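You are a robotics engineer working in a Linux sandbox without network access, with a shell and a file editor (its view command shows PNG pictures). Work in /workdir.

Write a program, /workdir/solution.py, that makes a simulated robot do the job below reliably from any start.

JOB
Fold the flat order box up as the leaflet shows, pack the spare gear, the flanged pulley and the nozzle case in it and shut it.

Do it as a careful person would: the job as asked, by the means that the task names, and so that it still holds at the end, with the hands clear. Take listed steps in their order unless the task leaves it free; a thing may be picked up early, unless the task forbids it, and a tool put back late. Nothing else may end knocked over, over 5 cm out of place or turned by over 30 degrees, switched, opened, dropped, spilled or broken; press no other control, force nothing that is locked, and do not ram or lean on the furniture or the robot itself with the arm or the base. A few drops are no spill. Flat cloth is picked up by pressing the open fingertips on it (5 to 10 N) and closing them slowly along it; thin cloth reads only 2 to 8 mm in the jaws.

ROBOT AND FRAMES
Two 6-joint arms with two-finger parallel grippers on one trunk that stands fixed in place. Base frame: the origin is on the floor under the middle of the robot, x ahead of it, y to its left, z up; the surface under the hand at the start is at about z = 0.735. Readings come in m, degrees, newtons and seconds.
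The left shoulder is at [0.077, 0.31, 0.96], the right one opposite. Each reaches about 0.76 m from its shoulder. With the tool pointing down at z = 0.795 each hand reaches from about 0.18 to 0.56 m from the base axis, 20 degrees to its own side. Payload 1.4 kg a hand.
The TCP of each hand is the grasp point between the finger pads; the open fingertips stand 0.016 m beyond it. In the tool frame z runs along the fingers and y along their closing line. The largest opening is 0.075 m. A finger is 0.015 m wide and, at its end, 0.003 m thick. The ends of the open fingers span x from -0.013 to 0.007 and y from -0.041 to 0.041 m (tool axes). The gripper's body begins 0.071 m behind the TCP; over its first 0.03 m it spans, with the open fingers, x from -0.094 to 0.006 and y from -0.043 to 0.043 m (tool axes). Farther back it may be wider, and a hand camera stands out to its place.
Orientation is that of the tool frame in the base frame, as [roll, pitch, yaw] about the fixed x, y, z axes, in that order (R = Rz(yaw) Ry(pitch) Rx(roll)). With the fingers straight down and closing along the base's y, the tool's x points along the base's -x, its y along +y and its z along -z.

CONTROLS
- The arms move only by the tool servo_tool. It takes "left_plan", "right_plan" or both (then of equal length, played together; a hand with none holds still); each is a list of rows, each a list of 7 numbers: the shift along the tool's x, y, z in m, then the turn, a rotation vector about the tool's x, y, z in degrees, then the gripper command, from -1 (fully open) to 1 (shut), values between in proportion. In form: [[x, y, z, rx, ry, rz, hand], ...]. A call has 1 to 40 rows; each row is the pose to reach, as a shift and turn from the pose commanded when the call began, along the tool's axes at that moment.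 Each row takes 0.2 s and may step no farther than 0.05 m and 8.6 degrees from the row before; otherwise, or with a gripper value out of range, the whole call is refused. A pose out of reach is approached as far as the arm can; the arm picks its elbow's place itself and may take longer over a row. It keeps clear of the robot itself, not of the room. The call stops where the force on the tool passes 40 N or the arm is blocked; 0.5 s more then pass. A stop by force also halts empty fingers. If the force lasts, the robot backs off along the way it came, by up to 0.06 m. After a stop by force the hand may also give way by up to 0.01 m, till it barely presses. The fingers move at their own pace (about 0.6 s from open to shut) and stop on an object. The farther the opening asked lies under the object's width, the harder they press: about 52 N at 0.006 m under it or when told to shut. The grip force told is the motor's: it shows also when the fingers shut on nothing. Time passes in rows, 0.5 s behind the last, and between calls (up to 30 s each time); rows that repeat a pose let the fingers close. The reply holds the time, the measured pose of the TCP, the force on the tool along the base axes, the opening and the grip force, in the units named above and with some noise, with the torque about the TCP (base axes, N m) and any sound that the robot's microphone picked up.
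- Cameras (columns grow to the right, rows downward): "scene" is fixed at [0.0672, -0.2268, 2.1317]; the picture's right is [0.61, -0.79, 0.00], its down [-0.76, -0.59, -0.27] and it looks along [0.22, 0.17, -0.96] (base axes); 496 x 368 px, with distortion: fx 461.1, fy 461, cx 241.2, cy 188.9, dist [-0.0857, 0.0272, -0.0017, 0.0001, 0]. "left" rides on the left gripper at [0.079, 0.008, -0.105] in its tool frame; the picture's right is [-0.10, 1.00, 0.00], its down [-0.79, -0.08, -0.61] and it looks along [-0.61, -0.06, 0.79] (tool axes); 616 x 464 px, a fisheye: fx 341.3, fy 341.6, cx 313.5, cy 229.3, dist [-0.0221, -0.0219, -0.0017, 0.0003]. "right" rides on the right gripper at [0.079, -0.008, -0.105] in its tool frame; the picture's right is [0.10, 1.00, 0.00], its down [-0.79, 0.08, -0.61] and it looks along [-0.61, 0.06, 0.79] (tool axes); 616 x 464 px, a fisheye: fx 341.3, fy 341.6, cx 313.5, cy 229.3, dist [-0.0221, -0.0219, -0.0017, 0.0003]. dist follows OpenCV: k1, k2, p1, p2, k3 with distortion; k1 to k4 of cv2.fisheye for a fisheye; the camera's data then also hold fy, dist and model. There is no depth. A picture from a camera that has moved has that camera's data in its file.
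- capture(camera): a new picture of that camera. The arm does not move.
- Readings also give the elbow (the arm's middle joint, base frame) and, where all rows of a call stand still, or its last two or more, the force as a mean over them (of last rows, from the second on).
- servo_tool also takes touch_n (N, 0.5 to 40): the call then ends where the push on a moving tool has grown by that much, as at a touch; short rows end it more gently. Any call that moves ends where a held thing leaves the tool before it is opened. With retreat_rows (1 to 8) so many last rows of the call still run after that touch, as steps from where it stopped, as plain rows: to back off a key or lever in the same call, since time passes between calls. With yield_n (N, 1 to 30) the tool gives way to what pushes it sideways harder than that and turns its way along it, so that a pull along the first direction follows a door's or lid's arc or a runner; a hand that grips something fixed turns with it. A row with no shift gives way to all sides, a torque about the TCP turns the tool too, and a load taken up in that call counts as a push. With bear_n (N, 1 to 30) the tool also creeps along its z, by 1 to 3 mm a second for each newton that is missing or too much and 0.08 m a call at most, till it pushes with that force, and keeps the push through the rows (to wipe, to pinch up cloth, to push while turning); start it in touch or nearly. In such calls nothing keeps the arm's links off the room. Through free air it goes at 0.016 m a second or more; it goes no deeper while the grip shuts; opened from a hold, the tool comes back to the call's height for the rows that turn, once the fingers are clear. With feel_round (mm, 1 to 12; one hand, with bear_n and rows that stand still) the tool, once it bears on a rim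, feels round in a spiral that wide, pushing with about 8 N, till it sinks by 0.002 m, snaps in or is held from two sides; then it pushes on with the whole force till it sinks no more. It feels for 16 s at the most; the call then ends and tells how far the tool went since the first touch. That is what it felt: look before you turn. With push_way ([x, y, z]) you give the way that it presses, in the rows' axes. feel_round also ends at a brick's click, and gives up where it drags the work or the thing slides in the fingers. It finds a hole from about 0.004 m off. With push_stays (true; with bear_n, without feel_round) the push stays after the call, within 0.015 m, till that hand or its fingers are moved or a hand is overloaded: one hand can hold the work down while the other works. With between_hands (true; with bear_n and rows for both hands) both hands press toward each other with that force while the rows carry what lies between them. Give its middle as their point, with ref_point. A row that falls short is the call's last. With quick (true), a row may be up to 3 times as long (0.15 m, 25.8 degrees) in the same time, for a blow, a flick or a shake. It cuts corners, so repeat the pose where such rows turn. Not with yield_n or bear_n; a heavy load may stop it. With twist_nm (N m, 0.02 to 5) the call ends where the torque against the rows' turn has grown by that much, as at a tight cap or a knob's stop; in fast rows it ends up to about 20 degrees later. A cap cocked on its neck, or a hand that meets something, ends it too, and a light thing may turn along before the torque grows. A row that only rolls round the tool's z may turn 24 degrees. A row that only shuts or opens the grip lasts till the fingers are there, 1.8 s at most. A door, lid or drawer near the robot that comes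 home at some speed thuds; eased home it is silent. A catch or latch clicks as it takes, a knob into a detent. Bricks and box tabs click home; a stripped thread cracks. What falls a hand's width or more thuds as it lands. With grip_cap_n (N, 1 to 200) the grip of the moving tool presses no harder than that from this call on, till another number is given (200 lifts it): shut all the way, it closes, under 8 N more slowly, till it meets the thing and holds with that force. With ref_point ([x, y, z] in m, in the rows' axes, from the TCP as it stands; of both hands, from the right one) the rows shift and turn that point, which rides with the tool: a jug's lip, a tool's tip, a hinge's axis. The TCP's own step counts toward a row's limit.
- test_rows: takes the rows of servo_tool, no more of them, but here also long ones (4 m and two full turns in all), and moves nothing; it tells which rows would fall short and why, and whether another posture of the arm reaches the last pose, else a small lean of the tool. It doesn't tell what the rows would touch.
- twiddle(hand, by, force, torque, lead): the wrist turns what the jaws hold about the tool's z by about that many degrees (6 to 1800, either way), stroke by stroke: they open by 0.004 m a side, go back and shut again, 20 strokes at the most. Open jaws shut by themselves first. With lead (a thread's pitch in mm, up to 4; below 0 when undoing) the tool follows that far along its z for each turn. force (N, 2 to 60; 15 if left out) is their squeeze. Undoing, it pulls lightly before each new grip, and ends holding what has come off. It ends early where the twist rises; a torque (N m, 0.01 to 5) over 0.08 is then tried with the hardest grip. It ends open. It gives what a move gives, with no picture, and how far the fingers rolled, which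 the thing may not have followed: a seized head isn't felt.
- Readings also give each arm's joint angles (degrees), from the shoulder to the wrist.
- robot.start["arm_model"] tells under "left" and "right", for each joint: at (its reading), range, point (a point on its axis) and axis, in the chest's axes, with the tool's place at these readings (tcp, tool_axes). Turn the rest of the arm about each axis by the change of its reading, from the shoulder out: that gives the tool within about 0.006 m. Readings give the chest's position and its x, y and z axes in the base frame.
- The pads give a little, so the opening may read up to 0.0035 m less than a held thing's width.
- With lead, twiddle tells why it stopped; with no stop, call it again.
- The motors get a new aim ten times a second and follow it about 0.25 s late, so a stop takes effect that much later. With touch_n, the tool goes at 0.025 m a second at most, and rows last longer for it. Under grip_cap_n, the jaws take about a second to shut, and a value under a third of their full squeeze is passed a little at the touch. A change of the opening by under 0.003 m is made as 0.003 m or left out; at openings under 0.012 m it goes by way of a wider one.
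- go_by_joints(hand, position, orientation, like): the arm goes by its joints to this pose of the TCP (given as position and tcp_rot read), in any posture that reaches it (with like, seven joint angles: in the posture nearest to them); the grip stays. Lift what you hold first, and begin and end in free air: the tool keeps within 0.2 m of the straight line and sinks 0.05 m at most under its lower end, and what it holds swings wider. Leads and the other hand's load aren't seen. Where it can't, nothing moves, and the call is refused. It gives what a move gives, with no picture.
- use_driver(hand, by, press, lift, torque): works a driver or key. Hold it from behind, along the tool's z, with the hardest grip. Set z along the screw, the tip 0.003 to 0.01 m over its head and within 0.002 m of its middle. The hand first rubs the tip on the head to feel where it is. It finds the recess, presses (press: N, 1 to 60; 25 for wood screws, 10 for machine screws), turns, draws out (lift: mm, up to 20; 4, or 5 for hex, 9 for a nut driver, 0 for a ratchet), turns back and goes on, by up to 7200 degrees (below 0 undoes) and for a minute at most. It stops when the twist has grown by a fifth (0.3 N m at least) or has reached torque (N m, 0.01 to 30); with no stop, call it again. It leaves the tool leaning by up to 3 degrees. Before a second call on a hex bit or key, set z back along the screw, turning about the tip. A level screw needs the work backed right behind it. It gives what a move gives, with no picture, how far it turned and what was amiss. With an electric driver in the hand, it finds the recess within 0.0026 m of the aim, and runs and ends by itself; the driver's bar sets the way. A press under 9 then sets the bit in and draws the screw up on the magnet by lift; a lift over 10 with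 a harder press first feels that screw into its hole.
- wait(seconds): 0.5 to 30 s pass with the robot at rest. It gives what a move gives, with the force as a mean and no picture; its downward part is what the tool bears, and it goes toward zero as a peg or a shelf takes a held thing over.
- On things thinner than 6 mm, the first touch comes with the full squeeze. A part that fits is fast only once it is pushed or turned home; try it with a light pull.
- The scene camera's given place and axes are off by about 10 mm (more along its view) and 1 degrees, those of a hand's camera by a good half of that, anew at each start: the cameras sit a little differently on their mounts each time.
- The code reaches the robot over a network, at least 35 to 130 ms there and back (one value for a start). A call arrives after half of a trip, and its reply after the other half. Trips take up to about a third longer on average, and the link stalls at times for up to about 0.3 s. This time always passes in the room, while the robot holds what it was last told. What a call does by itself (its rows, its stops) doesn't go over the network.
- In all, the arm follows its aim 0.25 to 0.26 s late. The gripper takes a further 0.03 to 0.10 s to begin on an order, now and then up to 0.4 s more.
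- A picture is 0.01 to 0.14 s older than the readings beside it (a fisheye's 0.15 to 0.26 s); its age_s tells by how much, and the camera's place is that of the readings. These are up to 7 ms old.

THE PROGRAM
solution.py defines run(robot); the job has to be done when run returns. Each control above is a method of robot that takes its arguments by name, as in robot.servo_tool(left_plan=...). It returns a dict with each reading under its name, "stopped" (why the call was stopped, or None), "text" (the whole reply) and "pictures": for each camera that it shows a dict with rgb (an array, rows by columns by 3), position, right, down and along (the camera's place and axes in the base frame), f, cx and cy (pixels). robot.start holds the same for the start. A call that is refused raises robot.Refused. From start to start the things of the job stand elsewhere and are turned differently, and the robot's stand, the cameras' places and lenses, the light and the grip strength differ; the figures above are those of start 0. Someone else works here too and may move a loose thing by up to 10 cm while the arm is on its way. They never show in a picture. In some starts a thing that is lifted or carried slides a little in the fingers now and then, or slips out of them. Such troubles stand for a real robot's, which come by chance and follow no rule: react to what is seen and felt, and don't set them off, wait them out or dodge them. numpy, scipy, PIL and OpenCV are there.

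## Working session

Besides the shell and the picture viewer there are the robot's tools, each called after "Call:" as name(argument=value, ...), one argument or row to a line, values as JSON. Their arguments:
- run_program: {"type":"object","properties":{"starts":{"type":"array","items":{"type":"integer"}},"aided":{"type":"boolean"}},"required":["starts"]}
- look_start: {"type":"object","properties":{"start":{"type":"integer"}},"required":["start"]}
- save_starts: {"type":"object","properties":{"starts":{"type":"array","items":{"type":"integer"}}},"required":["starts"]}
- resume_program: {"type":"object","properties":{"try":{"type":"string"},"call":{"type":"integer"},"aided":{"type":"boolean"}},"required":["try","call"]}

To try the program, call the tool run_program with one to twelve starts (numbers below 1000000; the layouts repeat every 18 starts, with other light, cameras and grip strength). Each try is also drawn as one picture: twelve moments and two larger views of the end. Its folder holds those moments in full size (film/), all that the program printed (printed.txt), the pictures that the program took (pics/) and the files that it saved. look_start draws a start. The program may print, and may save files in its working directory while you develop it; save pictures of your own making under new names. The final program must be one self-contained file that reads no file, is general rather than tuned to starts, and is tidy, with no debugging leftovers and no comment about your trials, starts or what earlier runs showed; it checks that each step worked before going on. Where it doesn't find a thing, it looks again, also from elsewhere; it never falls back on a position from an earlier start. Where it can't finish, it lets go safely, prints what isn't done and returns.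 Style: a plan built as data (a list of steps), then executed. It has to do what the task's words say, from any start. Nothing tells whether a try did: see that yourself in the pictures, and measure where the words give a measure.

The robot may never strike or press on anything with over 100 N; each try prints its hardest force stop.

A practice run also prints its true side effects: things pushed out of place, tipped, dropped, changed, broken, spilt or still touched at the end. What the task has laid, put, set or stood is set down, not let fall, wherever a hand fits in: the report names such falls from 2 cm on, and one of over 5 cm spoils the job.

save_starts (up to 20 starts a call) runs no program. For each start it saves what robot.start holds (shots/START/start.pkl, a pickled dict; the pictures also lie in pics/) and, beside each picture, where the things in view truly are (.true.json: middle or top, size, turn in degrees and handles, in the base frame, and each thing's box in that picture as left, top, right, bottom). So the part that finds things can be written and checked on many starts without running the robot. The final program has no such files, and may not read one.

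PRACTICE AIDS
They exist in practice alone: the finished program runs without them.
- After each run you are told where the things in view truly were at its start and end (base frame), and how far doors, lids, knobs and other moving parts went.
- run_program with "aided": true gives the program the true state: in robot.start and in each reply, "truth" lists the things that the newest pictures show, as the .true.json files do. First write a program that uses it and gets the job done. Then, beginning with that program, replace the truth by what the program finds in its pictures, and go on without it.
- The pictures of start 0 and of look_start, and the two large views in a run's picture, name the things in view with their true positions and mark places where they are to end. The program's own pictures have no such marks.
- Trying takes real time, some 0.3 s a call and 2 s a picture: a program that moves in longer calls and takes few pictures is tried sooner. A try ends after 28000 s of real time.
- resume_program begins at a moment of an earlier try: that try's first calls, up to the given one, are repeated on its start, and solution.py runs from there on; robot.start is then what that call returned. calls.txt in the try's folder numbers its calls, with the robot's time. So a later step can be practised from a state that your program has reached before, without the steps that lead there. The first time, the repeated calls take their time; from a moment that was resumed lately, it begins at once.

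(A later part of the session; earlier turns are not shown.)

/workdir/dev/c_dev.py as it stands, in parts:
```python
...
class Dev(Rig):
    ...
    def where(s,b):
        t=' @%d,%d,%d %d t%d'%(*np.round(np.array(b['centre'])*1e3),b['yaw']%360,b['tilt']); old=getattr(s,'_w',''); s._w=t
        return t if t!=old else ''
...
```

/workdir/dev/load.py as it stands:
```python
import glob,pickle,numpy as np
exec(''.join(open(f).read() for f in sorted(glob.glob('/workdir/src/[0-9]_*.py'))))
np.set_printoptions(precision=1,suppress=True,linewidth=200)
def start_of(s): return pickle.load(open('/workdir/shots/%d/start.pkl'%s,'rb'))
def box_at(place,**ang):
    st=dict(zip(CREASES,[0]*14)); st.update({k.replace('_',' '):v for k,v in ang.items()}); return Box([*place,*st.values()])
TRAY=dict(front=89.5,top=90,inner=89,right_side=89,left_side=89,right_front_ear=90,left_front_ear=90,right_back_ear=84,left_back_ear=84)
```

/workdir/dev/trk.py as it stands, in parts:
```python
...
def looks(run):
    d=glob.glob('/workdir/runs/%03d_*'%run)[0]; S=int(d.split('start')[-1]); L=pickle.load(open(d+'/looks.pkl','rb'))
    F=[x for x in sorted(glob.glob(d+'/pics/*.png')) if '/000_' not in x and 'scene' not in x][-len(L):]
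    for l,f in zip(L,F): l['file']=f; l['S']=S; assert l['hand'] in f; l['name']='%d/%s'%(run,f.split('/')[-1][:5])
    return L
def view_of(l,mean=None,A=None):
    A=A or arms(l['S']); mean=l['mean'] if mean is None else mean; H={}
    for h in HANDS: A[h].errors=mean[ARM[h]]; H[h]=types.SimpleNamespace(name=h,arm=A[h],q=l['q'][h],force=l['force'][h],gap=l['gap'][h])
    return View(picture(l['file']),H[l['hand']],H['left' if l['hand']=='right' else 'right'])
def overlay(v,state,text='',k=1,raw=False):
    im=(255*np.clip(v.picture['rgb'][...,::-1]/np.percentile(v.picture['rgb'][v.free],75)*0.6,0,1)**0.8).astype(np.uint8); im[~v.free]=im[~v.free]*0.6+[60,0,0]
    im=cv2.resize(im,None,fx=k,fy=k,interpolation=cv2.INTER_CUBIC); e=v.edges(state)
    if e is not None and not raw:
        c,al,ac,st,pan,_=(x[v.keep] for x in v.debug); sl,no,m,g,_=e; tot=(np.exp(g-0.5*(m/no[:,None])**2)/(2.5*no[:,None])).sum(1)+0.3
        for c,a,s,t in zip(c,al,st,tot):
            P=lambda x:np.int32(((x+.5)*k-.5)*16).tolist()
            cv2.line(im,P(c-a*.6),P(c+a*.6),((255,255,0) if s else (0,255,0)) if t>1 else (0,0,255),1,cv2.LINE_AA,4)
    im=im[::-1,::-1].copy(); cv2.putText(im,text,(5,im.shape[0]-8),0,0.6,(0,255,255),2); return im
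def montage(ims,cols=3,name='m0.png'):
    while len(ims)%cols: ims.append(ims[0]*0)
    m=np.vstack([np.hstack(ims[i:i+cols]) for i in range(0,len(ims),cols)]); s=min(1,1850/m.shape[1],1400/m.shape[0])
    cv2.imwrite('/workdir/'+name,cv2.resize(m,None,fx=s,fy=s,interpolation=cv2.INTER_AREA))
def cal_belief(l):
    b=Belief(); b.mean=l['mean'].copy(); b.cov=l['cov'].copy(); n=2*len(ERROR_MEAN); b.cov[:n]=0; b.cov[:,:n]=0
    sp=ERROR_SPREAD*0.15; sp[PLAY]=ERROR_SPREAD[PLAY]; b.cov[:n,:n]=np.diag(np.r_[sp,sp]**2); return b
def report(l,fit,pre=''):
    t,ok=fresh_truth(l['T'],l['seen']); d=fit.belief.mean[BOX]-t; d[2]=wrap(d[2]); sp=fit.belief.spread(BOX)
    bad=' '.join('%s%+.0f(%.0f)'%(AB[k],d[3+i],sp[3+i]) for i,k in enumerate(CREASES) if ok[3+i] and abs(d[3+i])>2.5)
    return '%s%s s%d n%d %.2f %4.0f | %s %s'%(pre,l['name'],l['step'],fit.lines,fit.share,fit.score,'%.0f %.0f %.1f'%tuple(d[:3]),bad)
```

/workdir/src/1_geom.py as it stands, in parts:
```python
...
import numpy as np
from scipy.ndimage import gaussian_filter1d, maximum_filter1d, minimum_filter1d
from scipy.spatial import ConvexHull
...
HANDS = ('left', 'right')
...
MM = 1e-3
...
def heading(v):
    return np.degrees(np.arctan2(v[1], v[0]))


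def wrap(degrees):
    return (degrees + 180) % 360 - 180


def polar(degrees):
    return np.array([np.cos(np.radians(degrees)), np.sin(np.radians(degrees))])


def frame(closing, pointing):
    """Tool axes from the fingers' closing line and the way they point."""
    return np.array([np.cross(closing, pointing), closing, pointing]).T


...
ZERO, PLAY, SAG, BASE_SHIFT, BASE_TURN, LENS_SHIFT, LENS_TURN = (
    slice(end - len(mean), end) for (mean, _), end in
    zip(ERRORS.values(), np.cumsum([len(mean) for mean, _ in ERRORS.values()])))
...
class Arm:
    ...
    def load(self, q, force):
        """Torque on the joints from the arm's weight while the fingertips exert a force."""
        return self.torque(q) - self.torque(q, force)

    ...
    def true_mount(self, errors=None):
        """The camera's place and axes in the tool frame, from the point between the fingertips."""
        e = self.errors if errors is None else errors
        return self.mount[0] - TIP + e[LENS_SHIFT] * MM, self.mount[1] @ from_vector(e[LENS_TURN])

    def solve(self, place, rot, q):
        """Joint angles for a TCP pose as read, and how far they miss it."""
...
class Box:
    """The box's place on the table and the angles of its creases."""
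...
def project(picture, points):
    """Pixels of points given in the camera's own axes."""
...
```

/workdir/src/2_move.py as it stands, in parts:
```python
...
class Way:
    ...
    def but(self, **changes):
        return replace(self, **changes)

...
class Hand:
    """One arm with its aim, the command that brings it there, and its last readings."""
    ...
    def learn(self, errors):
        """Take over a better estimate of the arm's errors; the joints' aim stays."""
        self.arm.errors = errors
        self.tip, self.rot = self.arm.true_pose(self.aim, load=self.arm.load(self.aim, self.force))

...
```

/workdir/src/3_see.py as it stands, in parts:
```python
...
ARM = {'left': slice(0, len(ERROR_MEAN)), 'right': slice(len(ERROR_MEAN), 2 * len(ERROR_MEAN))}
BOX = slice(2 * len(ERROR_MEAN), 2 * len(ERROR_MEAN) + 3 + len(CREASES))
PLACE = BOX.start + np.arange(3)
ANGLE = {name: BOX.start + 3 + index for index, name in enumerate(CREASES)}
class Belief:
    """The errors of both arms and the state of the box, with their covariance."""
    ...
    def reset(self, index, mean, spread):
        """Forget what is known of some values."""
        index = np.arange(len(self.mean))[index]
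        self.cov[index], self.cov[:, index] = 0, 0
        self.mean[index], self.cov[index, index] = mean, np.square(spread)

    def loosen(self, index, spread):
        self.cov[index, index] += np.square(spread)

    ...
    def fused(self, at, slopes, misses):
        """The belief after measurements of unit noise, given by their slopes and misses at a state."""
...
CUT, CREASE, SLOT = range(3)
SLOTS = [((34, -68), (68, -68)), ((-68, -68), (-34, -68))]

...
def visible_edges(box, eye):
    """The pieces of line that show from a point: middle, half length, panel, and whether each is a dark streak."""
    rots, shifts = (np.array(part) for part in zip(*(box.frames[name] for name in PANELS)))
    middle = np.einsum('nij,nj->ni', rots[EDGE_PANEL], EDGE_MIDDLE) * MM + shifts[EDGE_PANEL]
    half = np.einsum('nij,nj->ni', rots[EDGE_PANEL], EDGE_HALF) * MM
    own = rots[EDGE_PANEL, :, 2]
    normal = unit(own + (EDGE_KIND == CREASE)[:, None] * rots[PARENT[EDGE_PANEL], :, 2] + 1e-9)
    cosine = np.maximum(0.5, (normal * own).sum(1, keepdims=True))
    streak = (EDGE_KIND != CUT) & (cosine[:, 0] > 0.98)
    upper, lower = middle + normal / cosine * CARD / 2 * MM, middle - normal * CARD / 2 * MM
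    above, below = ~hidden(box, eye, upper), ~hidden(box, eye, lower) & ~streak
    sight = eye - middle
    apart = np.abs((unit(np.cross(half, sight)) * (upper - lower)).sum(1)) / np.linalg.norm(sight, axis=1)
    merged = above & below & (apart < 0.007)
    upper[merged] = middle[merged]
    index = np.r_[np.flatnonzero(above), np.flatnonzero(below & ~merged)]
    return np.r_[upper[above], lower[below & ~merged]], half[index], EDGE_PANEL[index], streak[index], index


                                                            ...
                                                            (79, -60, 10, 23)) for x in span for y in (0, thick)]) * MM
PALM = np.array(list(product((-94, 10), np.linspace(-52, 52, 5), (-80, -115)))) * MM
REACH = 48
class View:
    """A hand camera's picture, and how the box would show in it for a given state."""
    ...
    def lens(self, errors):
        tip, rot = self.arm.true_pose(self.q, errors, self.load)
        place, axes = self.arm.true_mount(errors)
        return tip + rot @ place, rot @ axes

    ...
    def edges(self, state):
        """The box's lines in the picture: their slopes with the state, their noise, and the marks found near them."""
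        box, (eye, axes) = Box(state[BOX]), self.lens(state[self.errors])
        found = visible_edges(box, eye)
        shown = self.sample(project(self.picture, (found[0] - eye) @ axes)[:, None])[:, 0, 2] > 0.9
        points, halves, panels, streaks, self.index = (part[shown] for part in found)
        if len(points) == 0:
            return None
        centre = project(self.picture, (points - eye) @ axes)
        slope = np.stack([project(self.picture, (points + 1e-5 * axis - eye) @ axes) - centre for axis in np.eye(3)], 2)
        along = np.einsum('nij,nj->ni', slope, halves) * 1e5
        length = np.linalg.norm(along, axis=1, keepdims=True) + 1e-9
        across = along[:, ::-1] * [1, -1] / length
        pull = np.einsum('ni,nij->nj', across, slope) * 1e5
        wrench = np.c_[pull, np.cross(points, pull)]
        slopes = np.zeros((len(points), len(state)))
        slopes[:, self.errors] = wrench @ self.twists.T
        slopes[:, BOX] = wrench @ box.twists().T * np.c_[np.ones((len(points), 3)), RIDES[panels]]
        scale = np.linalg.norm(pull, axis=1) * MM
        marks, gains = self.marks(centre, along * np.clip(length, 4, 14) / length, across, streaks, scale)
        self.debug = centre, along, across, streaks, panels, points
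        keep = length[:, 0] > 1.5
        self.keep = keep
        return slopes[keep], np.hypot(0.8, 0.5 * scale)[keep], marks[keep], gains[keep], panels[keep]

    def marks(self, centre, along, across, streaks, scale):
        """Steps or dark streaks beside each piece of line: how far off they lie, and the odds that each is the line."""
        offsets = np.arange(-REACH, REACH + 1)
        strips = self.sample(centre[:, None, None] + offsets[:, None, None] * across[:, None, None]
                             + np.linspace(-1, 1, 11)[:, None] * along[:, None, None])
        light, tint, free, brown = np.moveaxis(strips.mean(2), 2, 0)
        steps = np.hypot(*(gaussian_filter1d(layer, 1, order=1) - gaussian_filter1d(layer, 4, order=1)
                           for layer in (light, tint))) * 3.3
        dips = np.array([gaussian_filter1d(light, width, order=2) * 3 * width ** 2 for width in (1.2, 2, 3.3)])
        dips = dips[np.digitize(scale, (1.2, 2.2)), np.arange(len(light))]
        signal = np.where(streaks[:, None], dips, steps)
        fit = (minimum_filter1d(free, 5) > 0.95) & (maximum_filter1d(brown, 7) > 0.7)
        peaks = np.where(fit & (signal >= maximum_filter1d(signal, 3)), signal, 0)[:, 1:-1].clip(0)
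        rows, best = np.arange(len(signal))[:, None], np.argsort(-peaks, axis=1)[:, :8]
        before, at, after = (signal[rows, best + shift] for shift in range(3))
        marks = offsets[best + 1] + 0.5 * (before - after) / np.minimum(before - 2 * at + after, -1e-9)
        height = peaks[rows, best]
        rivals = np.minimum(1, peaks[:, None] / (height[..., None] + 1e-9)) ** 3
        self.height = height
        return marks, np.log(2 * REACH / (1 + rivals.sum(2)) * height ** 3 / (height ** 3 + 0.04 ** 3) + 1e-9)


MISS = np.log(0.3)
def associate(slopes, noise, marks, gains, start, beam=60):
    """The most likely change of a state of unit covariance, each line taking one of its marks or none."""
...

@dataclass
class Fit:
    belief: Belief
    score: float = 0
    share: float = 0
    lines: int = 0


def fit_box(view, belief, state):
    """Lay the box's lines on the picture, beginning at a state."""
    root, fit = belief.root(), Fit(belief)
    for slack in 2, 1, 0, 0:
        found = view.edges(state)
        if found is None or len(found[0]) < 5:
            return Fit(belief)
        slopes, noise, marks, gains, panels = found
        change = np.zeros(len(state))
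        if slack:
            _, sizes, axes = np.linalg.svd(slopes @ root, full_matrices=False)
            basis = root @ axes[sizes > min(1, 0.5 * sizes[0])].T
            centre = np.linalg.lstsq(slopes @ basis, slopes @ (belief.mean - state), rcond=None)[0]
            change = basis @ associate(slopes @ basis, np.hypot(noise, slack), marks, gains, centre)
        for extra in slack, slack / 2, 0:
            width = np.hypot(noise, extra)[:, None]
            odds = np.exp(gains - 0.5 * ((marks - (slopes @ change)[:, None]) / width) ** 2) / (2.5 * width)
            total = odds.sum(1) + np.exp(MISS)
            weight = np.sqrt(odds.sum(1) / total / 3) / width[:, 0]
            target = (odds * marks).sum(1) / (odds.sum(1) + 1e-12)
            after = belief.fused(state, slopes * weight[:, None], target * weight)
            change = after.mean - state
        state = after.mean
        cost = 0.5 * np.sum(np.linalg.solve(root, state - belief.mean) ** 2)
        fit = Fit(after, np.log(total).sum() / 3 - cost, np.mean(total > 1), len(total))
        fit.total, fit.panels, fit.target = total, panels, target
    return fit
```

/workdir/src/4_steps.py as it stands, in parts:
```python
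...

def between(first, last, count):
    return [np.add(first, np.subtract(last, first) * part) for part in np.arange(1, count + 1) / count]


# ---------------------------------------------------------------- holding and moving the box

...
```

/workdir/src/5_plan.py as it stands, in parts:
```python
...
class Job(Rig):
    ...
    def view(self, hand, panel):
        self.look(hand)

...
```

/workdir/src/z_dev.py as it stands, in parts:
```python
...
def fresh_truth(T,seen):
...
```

View /workdir/m0.png

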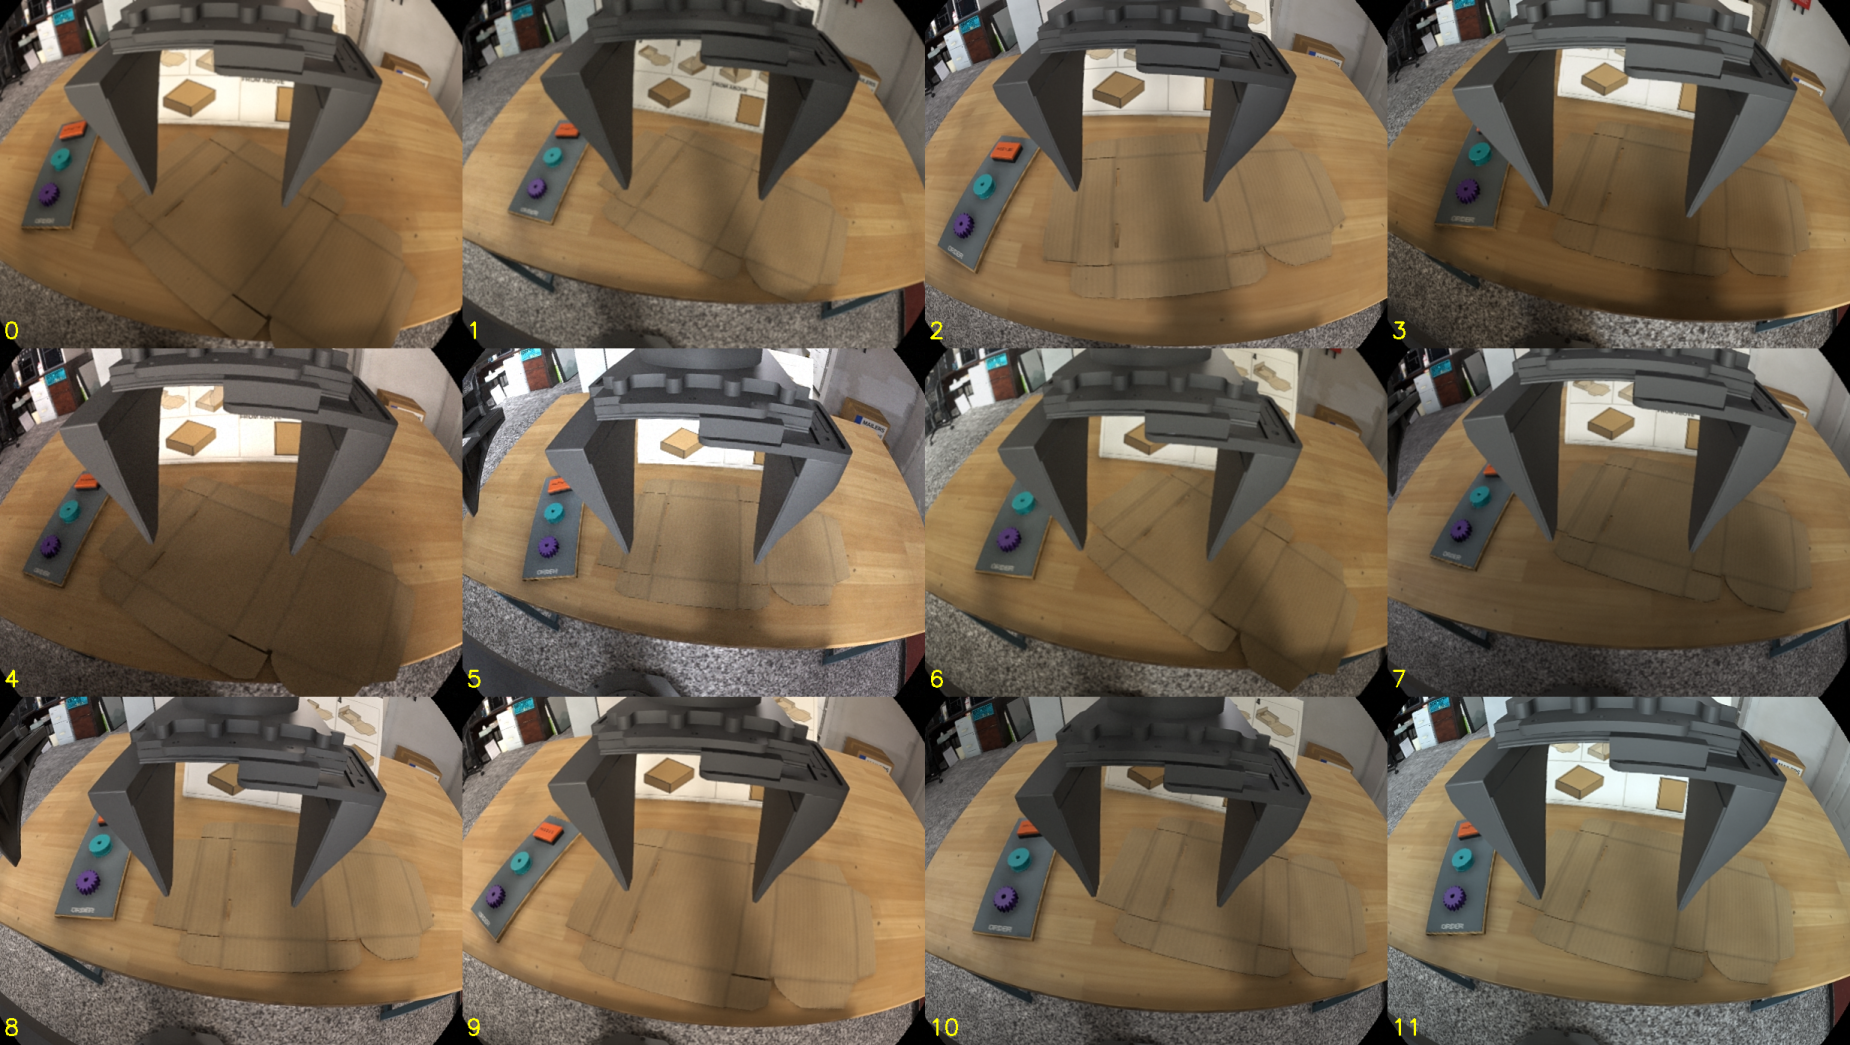

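```bash
cd /workdir; python3 - <<'E'
s=open('src/3_see.py').read()
s=s.replace("SLOTS = [((34, -68), (68, -68)), ((-68, -68), (-34, -68))]","SLOTS = [((34, -69), (68, -69)), ((-68, -69), (-34, -69))]")
s=s.replace("PALM = np.array(list(product((-94, 10), np.linspace(-52, 52, 5), (-80, -115)))) * MM","PALM = np.array(list(product((-94, 0), np.linspace(-47, 47, 5), (-80, -112)))) * MM")
s=s.replace('''    def loosen(self, index, spread):
''','''    def but(self, index, mean, spread):
        other = Belief()
        other.mean, other.cov = self.mean.copy(), self.cov.copy()
        other.reset(index, mean, spread)
        return other

    def loosen(self, index, spread):
''')
s=s.replace("EDGE_PANEL[index], streak[index], index\n","EDGE_PANEL[index], streak[index]\n")
s=s.replace("points, halves, panels, streaks, self.index = ","points, halves, panels, streaks = ")
s=s.replace("        self.height = height\n","")
i=s.index('@dataclass\nclass Fit')
s=s[:i]+'''@dataclass
class Fit:
    """A belief after a picture, how well it explains the picture, and the share of its lines that were found."""
    belief: Belief
    score: float = 0
    share: float = 0
    lines: int = 0


def fit_box(view, belief, guess):
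    """Lay the box's lines on the picture, beginning near a guess."""
    state = guess.mean
    for prior, slack in (guess, 2), (guess, 1), (belief, 0), (belief, 0):
        found = view.edges(state)
        if found is None or len(found[0]) < 5:
            return Fit(belief)
        slopes, noise, marks, gains = found
        root, change = prior.root(), np.zeros(len(state))
        if slack:
            _, sizes, axes = np.linalg.svd(slopes @ root, full_matrices=False)
            basis = root @ axes[sizes > min(1, 0.5 * sizes[0])].T
            centre = np.linalg.lstsq(slopes @ basis, slopes @ (prior.mean - state), rcond=None)[0]
            change = basis @ associate(slopes @ basis, np.hypot(noise, slack), marks, gains, centre)
        for extra in slack, slack / 2, 0:
            width = np.hypot(noise, extra)[:, None]
            odds = np.exp(gains - 0.5 * ((marks - (slopes @ change)[:, None]) / width) ** 2) / (2.5 * width)
            total = odds.sum(1) + np.exp(MISS)
            weight = np.sqrt(odds.sum(1) / total / 3) / width[:, 0]
            target = (odds * marks).sum(1) / (odds.sum(1) + 1e-12)
            after = prior.fused(state, slopes * weight[:, None], target * weight)
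            change = after.mean - state
        state = after.mean
    cost = 0.5 * np.sum(np.linalg.solve(root, state - belief.mean) ** 2)
    return Fit(after, np.log(total).sum() / 3 - cost, np.mean(total > 1), len(total))


def best_fit(view, belief, earlier):
    """Fit the box as expected, as it was earlier, and with other angles of each crease that is in doubt."""
    doubts = [index for index in ANGLE.values() if belief.spread(index) > 3.5]
    expected, spread = belief.mean[doubts], belief.spread(doubts)

    def attempt(angles, narrow):
        fit = fit_box(view, belief.but(doubts, angles, spread), belief.but(doubts, angles, np.where(narrow, 3, spread)))
        fit.score -= 1 + np.minimum(0.5 * ((angles - expected) / spread) ** 2, 4).sum()
        return fit

    best, way_back = fit_box(view, belief, belief), earlier[doubts] - expected
    for angles in between(expected, earlier[doubts], int(np.abs(way_back).max(initial=0) / 18)):
        best = max(best, attempt(angles, False), key=lambda fit: fit.score)
    for single in np.eye(len(doubts), dtype=bool):
        for step in (-20, -9, 9, 20) if spread[single] > 7 else (-8, 8):
            best = max(best, attempt(best.belief.mean[doubts] + step * single, single), key=lambda fit: fit.score)
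    return best


def line_maps(view):
    """For each of twelve directions, how much more a line shows near a pixel than round about."""
    light, tint, free, brown = np.moveaxis(view.layers, 2, 0)
    usable = cv2.erode(free, np.ones((11, 11))) * cv2.dilate(brown, np.ones((7, 7)))
    y, x = np.mgrid[-10:11, -10:11]
    maps = []
    for cos, sin in polar(np.arange(0, 180, 15)).T:
        along, across = x * cos + y * sin, y * cos - x * sin
        bell = np.exp(-0.5 * ((along / 4) ** 2 + (across / 1.4) ** 2))
        step, dip = bell * across, bell * (across ** 2 - np.average(across ** 2, weights=bell))
        step, dip = step * 2 / np.abs(step).sum(), dip * 2 / np.abs(dip).sum()
        signal = np.maximum(np.hypot(cv2.filter2D(light, -1, step), cv2.filter2D(tint, -1, step)),
                            1.5 * cv2.filter2D(light, -1, dip))
        near = cv2.GaussianBlur(cv2.dilate(usable * signal / (signal + 0.04), np.ones((7, 7))), (0, 0), 2)
        maps.append(np.pad((near - cv2.GaussianBlur(near, (0, 0), 14))[1:-1, 1:-1] * usable[1:-1, 1:-1], 1))
    return np.array(maps)


def search_box(view, belief, swing):
    """Look for the box far round its believed place, and turned by up to swing degrees."""
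    maps, (eye, axes) = line_maps(view), view.lens(belief.mean[view.errors])
    steps, yaws = np.arange(-133, 134, 7), np.arange(-swing, swing, 3.5)
    shifts = np.float32(np.array(list(product(steps, steps, [0]))) * MM @ axes)[:, None]
    scores = []
    for yaw in yaws:
        middles, halves = visible_edges(Box(belief.mean[BOX] + yaw * np.eye(BOX.stop - BOX.start)[2]), eye)[:2]
        a, b = (project(view.picture, np.float32((ends[::2] - eye) @ axes) + shifts)
                for ends in (middles - halves, middles + halves))
        column, row = np.clip((a + b + 1) / 2, 0, np.array(maps.shape[:0:-1]) - 1).astype(int).T
        scores.append(maps[np.round(heading((b - a).T) / 15).astype(int) % 12, row, column].sum(0))
    scores = np.reshape(scores, (len(yaws), len(steps), len(steps)))
    peaks = np.where(scores == maximum_filter(scores, 5), scores, -np.inf)
    fits = []
    for k, i, j in zip(*np.unravel_index(np.argsort(-peaks, axis=None)[:6], peaks.shape)):
        place = belief.mean[PLACE] + [steps[i], steps[j], yaws[k]]
        fits.append(fit_box(view, belief.but(PLACE, place, [60, 60, 30]), belief.but(PLACE, place, [8, 8, 3])))
    return max(fits, key=lambda fit: fit.score)


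def see_fingertips(view, belief, gap):
    """The belief after measuring where the open fingertips show in their own camera."""
    def corners(errors):
        place, axes = view.arm.true_mount(errors)
        return project(view.picture, (np.array([[0.0045, s * (gap / 2 + 0.002), 0] for s in (1, -1)]) - place) @ axes)

    errors, found = belief.mean[view.errors], []
    for column, row in corners(errors).round().astype(int):
        tint = cv2.GaussianBlur(view.layers[row - 40:row + 55, column - 45:column + 45, 1], (0, 0), 0.6)
        tint = cv2.resize(tint, None, fx=4, fy=4, interpolation=cv2.INTER_CUBIC)
        labels = cv2.connectedComponents(np.uint8(tint < np.percentile(tint, (3, 60)).mean()))[1]
        rows, columns = np.nonzero(labels == np.bincount(labels[-1], minlength=2)[1:].argmax() + 1)
        if len(rows) == 0 or rows.min() == 0:
            return belief
        found.append([columns[rows < rows.min() + 8].mean() / 4 + column - 45.4, rows.min() / 4 + row - 40.25])
    for _ in range(2):
        slopes = np.zeros((4, len(belief.mean)))
        slopes[:, view.errors] = np.array([(corners(errors + 0.01 * step) - corners(errors)).ravel() * 100
                                           for step in np.eye(len(errors))]).T
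        state = belief.mean.copy()
        state[view.errors] = errors
        after = belief.fused(state, slopes, (found - corners(errors)).ravel())
        errors = after.mean[view.errors]
    surprise = np.sum(np.linalg.solve(belief.root(), after.mean - belief.mean) ** 2)
    return after if surprise + np.sum((found - corners(errors)) ** 2) < 22 else belief
'''
s=s.replace("return slopes[keep], np.hypot(0.8, 0.5 * scale)[keep], marks[keep], gains[keep], panels[keep]","return slopes[keep], np.hypot(0.8, 0.5 * scale)[keep], marks[keep], gains[keep]")
open('src/3_see.py','w').write(s)
s=open('src/1_geom.py').read()
s=s.replace("from scipy.ndimage import gaussian_filter1d, maximum_filter1d, minimum_filter1d","from scipy.ndimage import gaussian_filter1d, maximum_filter, maximum_filter1d, minimum_filter1d")
s=s.replace('''def frame(closing''','''def between(first, last, count):
    return [np.add(first, np.subtract(last, first) * (part + 1) / count) for part in range(count)]


def frame(closing''')
open('src/1_geom.py','w').write(s)
s=open('src/4_steps.py').read()
s=s.replace('''def between(first, last, count):
    return [np.add(first, np.subtract(last, first) * part) for part in np.arange(1, count + 1) / count]


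''','')
open('src/4_steps.py','w').write(s)
s=open('dev/trk.py').read()
s=s.replace("sl,no,m,g,_=e","sl,no,m,g=e")
open('dev/trk.py','w').write(s)
E
cat > /tmp/t7.py <<'E'
exec(open('/workdir/dev/trk.py').read())
ims=[]
for S in map(int,sys.argv[1:]):
    st=start_of(S); H={h:Hand(st,h) for h in HANDS}; b=Belief(); b.reset(PLACE,[450,-150,180],[100,100,100])
    T=[t for t in (lambda j:j.get('things',j) if isinstance(j,dict) else j)(json.load(open(glob.glob('/workdir/shots/%d/pics/*scene.true.json'%S)[0]))) if t['name']=='flat order box'][0]
    t0=time.time(); v=View(st['pictures']['right'],H['right'],H['left']); b2=see_fingertips(v,b,0.075); H['right'].learn(b2.mean[ARM['right']]); v=View(st['pictures']['right'],H['right'],H['left'])
    f=search_box(v,b2,180); d=f.belief.mean[PLACE]-[T['centre'][0]*1e3,T['centre'][1]*1e3,T['yaw']]; d[2]=wrap(d[2])
    print(S,b2 is not b,b2.mean[ARM['right']][LENS_SHIFT],'n%d %.2f %.0f'%(f.lines,f.share,f.score),d,f.belief.spread(PLACE),'%.1fs'%(time.time()-t0)); ims.append(overlay(v,f.belief.mean,str(S)))
montage(ims[:9])
E
python3 /tmp/t7.py $(seq 0 17)
```

```text
0 True [ 1.5 -5.2 -0.9] n275 0.91 157 [ 6.  -0.7 -2.2] [8.5 8.8 2.7] 3.8s
1 True [3.9 1.1 2.2] n275 0.93 165 [ 1.4 -0.2 -0.4] [ 8.7 10.9  2.7] 3.6s
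2 True [ 4.9 -6.9 -2.7] n260 0.92 167 [-0.1 15.   2.4] [8.4 9.  2.7] 3.7s
3 True [-6.3  2.1  2.7] n256 0.92 159 [ -8.3 -13.4  -5.1] [ 8.8 10.3  2.7] 3.6s
4 True [-2.7 -1.6  4.8] n275 0.89 137 [11.1  6.7  0.3] [8.8 8.9 2.7] 3.7s
5 True [-0.4  1.5 -8.6] n245 0.93 151 [-8.1 -1.9 -2.9] [ 8.7 10.5  2.7] 3.5s
6 True [ 1.9 -3.5 -7.8] n298 0.95 190 [-0.3 -5.4 -2.3] [8.8 9.9 2.7] 3.6s
7 True [-0.5  3.4  5.6] n253 0.94 158 [ 3.9 11.4  1.8] [ 8.6 11.4  2.7] 3.6s
8 True [ 3.5  1.  -8.4] n261 0.97 176 [-8.7 -4.2 -3.8] [8.7 9.2 2.7] 3.7s
9 True [ 5.7  0.8 -6.1] n266 0.97 180 [-3.5  3.5 -1. ] [8.5 8.4 2.7] 3.7s
10 False [0. 0. 0.] n287 0.96 192 [10.3  4.8  2.1] [ 9.8 11.1  2.7] 3.7s
11 True [-4.8 -2.1  3.2] n257 0.96 171 [-8.3  5.6  1.3] [8.6 9.8 2.7] 3.8s
12 True [6.5 0.3 4. ] n298 0.92 184 [11.7  0.7 -1.8] [8.5 8.4 2.7] 3.9s
13 True [ 0.2  2.8 -6.4] n244 0.81 111 [-23.3 -11.1  -2.2] [8.4 8.8 2.7] 3.9s
14 True [ 3.6  1.5 -8.4] n263 0.94 161 [-4.5 13.6  4.4] [8.6 8.9 2.7] 3.9s
15 True [0.2 0.8 0.3] n293 0.95 182 [ 1.5 -7.4 -1.6] [ 9.3 11.5  2.7] 3.9s
16 True [ 5.4 -0.3 -3.3] n294 0.92 167 [6.7 0.4 0.1] [ 8.8 10.7  2.7] 3.6s
17 True [ 4.3  0.6 -6.5] n248 0.96 165 [-17.1  14.3   4.5] [8.6 9.2 2.7] 3.6s
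```

```bash
cd /workdir; cat > /tmp/t4.py <<'E'
exec(open('/workdir/dev/trk.py').read())
t0=time.time(); n=0
for run in map(int,sys.argv[1:]):
  prev=None
  for l in looks(run):
    b=cal_belief(l); t,ok=fresh_truth(l['T'],l['seen']); e=b.mean.copy()
    if prev is not None: e[BOX]=prev
    for i in ANGLE.values(): b.loosen(i,1.2 if abs(b.mean[i])>8 else 0.1)
    prev=np.where(ok,t,l['mean'][BOX]); v=view_of(l); f=best_fit(v,b,e); r=report(l,f); n+=1
    if '(' in r or f.share<0.8: print(r)
print((time.time()-t0)/n)
E
export OMP_NUM_THREADS=1; (python3 /tmp/t4.py 68 70 > /tmp/o1 &  python3 /tmp/t4.py 71 74 75 76 77 >/tmp/o2; wait); cat /tmp/o1 /tmp/o2 | cut -c1-100
```

```text
68/056_r s1 n178 0.85   78 | -7 9 -0.9 rs+10(0)
68/105_l s2 n186 0.88  100 | -2 -2 -0.3 rs+8(1)
68/128_r s2 n186 0.95  124 | 2 1 0.3 lfe-14(6) lbe-6(16)
68/139_r s3 n185 0.94  119 | -2 -0 0.6 rfe-28(8) rbe-7(16)
68/150_r s3 n152 0.91   90 | 0 -0 0.4 rfe+5(16) rbe-38(4)
68/194_r s7 n195 0.84  100 | 0 -1 -0.2 lfe+19(0)
68/205_r s8 n137 0.94   88 | -0 -2 -0.1 t-7(3) i+6(3)
68/214_r s8 n142 0.90   88 | 1 -0 0.0 t-7(3) i+6(3)
68/227_l s9 n205 0.91  123 | -1 2 -0.1 t+8(3) i-4(2)
68/234_l s10 n189 0.90  106 | -1 1 0.3 f+9(1) t-12(3) ls+3(1)
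68/256_l s11 n135 0.91   79 | 1 -2 0.0 f-4(1) t+13(4) i-16(5)
68/280_r s13 n140 0.92   92 | -1 -0 0.4 b-3(1) l+3(1)
70/287_r s14 n122 0.93   74 | 5 2 -0.1 b-3(1) l+3(1)
70/292_r s14 n238 0.92  151 | 4 1 1.0 b-6(1) l+6(1)
70/295_r s15 n138 0.83   66 | 0 0 0.0 l+6(1)
70/300_r s15 n252 0.88  125 | 0 0 0.4 b-3(1) l+5(1) fl+5(0)
70/307_r s16 n137 0.93   79 | 1 -1 1.1 b-6(1) l+6(1) lw+3(1)
70/310_r s16 n135 0.94   75 | -0 -0 0.0 l+3(1)
70/314_r s16 n133 0.94   78 | 4 -2 1.2 b-6(1) l+6(1) lw+5(1)
70/317_r s16 n140 0.93   78 | 0 -0 -0.9 b-3(1) l+3(1)
70/321_r s16 n140 0.96   85 | 1 1 0.4 b-5(1) l+5(1) lw+3(1)
0.520890052201318
71/287_r s14 n120 0.87   61 | 6 1 0.9 b-3(1)
71/292_r s14 n233 0.90  136 | 4 2 0.3 b-6(1) l+6(1)
71/300_r s15 n255 0.82  110 | -0 3 1.4 l+4(1) fl+6(0) lw-16(2)
71/307_r s16 n135 0.93   88 | -0 -1 0.9 fl-3(0)
71/315_r s17 n114 0.92   59 | -1 0 -0.1 rw+3(1)
71/360_l s21 n0 0.00    0 | 0 0 0.0 
71/392_r s22 n114 0.63   25 | -14 -109 1.4 b+48(1) l+11(1) fl+9(2) rbe+5(2)
71/396_l s22 n209 0.89  118 | -0 -0 0.0 l+3(1) lbe+4(1)
71/402_l s22 n60 0.87   40 | -1 -0 0.9 l-4(1)
71/421_r s22 n164 0.61   29 | -13 -110 0.7 b+54(1) l+49(1) fl+15(8) rbe+5(2)
71/425_l s22 n212 0.89  116 | -0 0 0.0 l+3(1) lbe+4(1)
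71/450_r s22 n141 0.57   23 | -12 -108 1.7 b+52(1) l+54(1) fl+35(8) rbe+5(2)
74/283_r s13 n129 0.92   87 | -3 1 0.5 b-3(1) l+3(1)
74/287_r s14 n58 0.50    5 | 0 9 0.6 b+21(1) l+11(2)
74/293_r s14 n161 0.86   83 | -1 2 0.1 b-3(1) l+14(1) fl-53(0)
74/302_r s14 n183 0.92  104 | 1 2 0.8 b-3(1) fl-20(1)
74/311_r s14 n167 0.91  102 | -1 -0 0.0 fl-6(1)
75/293_r s14 n256 0.94  154 | 5 -0 0.5 b-7(1) l+7(1) rw-4(1)
75/301_r s15 n238 0.89  126 | 2 1 0.6 b-4(1) l+4(1)
75/316_r s17 n111 0.94   54 | -2 -1 1.0 b-3(1) l+4(1) rw+3(1)
75/334_r s18 n160 0.96  105 | -0 -1 0.2 b+3(1) l-3(1)
75/368_l s21 n0 0.00    0 | 0 0 0.0 
75/390_r s22 n89 0.92   59 | -1 -0 0.4 l+3(1) fl-3(1)
75/404_l s23 n128 0.80   64 | -2 -3 -0.6 rbe-3(1) lbe-3(1)
75/416_r s23 n103 0.65   36 | -1 -1 1.4 b+18(1) l+32(1) fl+52(8)
75/423_r s23 n80 0.55   14 | -0 0 0.0 b+17(1) l+7(1)
75/429_l s23 n211 0.92  123 | -5 -5 0.0 rbe-18(1) lbe-17(1)
75/441_r s23 n102 0.93   52 | 1 -10 0.1 l+4(1) fl-4(8)
75/445_l s23 n147 0.73   35 | -7 17 -0.0 fl+7(1)
76/414_l s23 n110 0.88   67 | -1 0 -0.8 rbe-4(1) lbe-3(1)
76/428_r s23 n113 0.68   31 | -1 -7 1.3 b+26(1) l+33(1) fl+29(8)
76/432_l s23 n199 0.79   85 | -0 -1 -0.0 b+16(1) l+7(1)
76/448_l s23 n109 0.82   60 | -1 -1 1.0 rbe-3(1) lbe-3(1)
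76/462_r s23 n129 0.72   39 | -2 -10 1.7 b+26(1) l+35(1) fl+29(8)
76/466_l s23 n191 0.82   82 | -0 -1 0.0 b+15(1) l+5(1)
76/482_l s23 n117 0.85   71 | 0 -0 -0.2 rbe-3(1) lbe-3(1)
76/496_r s23 n129 0.70   37 | -2 -13 1.4 b+26(1) l+38(1) fl+25(8)
77/415_l s23 n113 0.79   60 | -0 -1 0.6 rbe-3(1) lbe-3(1)
77/426_l s23 n134 0.89   83 | -1 -1 0.3 fl-4(2)
77/438_r s23 n143 0.96   84 | 1 1 0.4 b-4(1) fl-16(8)
0.38835616215415625
```

```bash
cd /workdir; cat > /tmp/t5.py <<'E'
exec(open('/workdir/dev/trk.py').read())
ims=[]
for a in sys.argv[1:]:
    run,n=a.split('/'); L=looks(int(run)); k=[k for k,l in enumerate(L) if l['name'].startswith(a)][0]; l=L[k]
    b=cal_belief(l); t,ok=fresh_truth(l['T'],l['seen']); e=b.mean.copy(); t0,ok0=fresh_truth(L[k-1]['T'],L[k-1]['seen']); e[BOX]=np.where(ok0,t0,L[k-1]['mean'][BOX])
    for i in ANGLE.values(): b.loosen(i,1.2 if abs(b.mean[i])>8 else 0.1)
    v=view_of(l); f=best_fit(v,b,e); print(report(l,f)); g=b.but(BOX,np.where(ok,t,b.mean[BOX]),np.minimum(b.spread(BOX),1.5)); b2=b.but(BOX,g.mean[BOX],b.spread(BOX)); f2=fit_box(v,b2,g); print(report(l,f2,'   T ')); print('  ',np.where(ok,t,np.nan))
    ims+=[overlay(v,f.belief.mean,l['name']),overlay(v,f2.belief.mean,'truth')]
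montage(ims,4)
E
python3 /tmp/t5.py 68/056 68/194 68/234 68/256 75/416 76/428 
```

```text
68/056_r s1 n178 0.85   78 | -7 9 -0.9 rs+10(0)
   T 68/056_r s1 n188 0.87   98 | 1 -2 0.2 
   [ 440.  -188.   140.     0.3    0.     0.     0.    -0.     nan   40.3    0.     0.1    0.     0.2    0.4    nan    nan]
68/194_r s7 n195 0.84  100 | 0 -1 -0.2 lfe+19(0)
   T 68/194_r s7 n192 0.83  102 | 0 -1 -0.2 
   [ 398.  -158.   193.     0.    -0.2    0.2   -0.1    nan    nan   88.1   81.5   82.3    nan   86.4   78.2   84.4    nan]
68/234_l s10 n189 0.90  106 | -1 1 0.3 f+9(1) t-12(3) ls+3(1)
   T 68/234_l s10 n182 0.87  103 | 1 1 0.0 
   [ 399.  -154.   193.    39.7   46.6    0.7    0.1   -0.1    nan   85.1   81.6   81.9    nan   81.9   78.2   83.9    nan]
68/256_l s11 n135 0.91   79 | 1 -2 0.0 f-4(1) t+13(4) i-16(5)
   T 68/256_l s11 n119 0.90   68 | 1 -2 -0.0 f-3(1)
   [ 399.  -155.   193.    89.5   78.1  100.9    0.1   -0.1    nan   88.6   89.6   81.8    nan   88.6   89.6   83.9    nan]
75/416_r s23 n103 0.65   36 | -1 -1 1.4 b+18(1) l+32(1) fl+52(8)
   T 75/416_r s23 n73 0.92   52 | -0 -1 0.5 
   [400.  -97.  173.   89.4  90.1  89.   68.7  54.8  44.9  89.3   nan  87.8  94.7  89.3   nan  87.8  93.2]
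76/428_r s23 n113 0.68   31 | -1 -7 1.3 b+26(1) l+33(1) fl+29(8)
   T 76/428_r s23 n67 0.90   47 | -0 -1 -0.1 
   [401.  -85.  174.   89.4  90.3  88.9  66.8  48.4  58.8  89.3   nan  87.6  95.4  89.3   nan  87.6  93.9]
```

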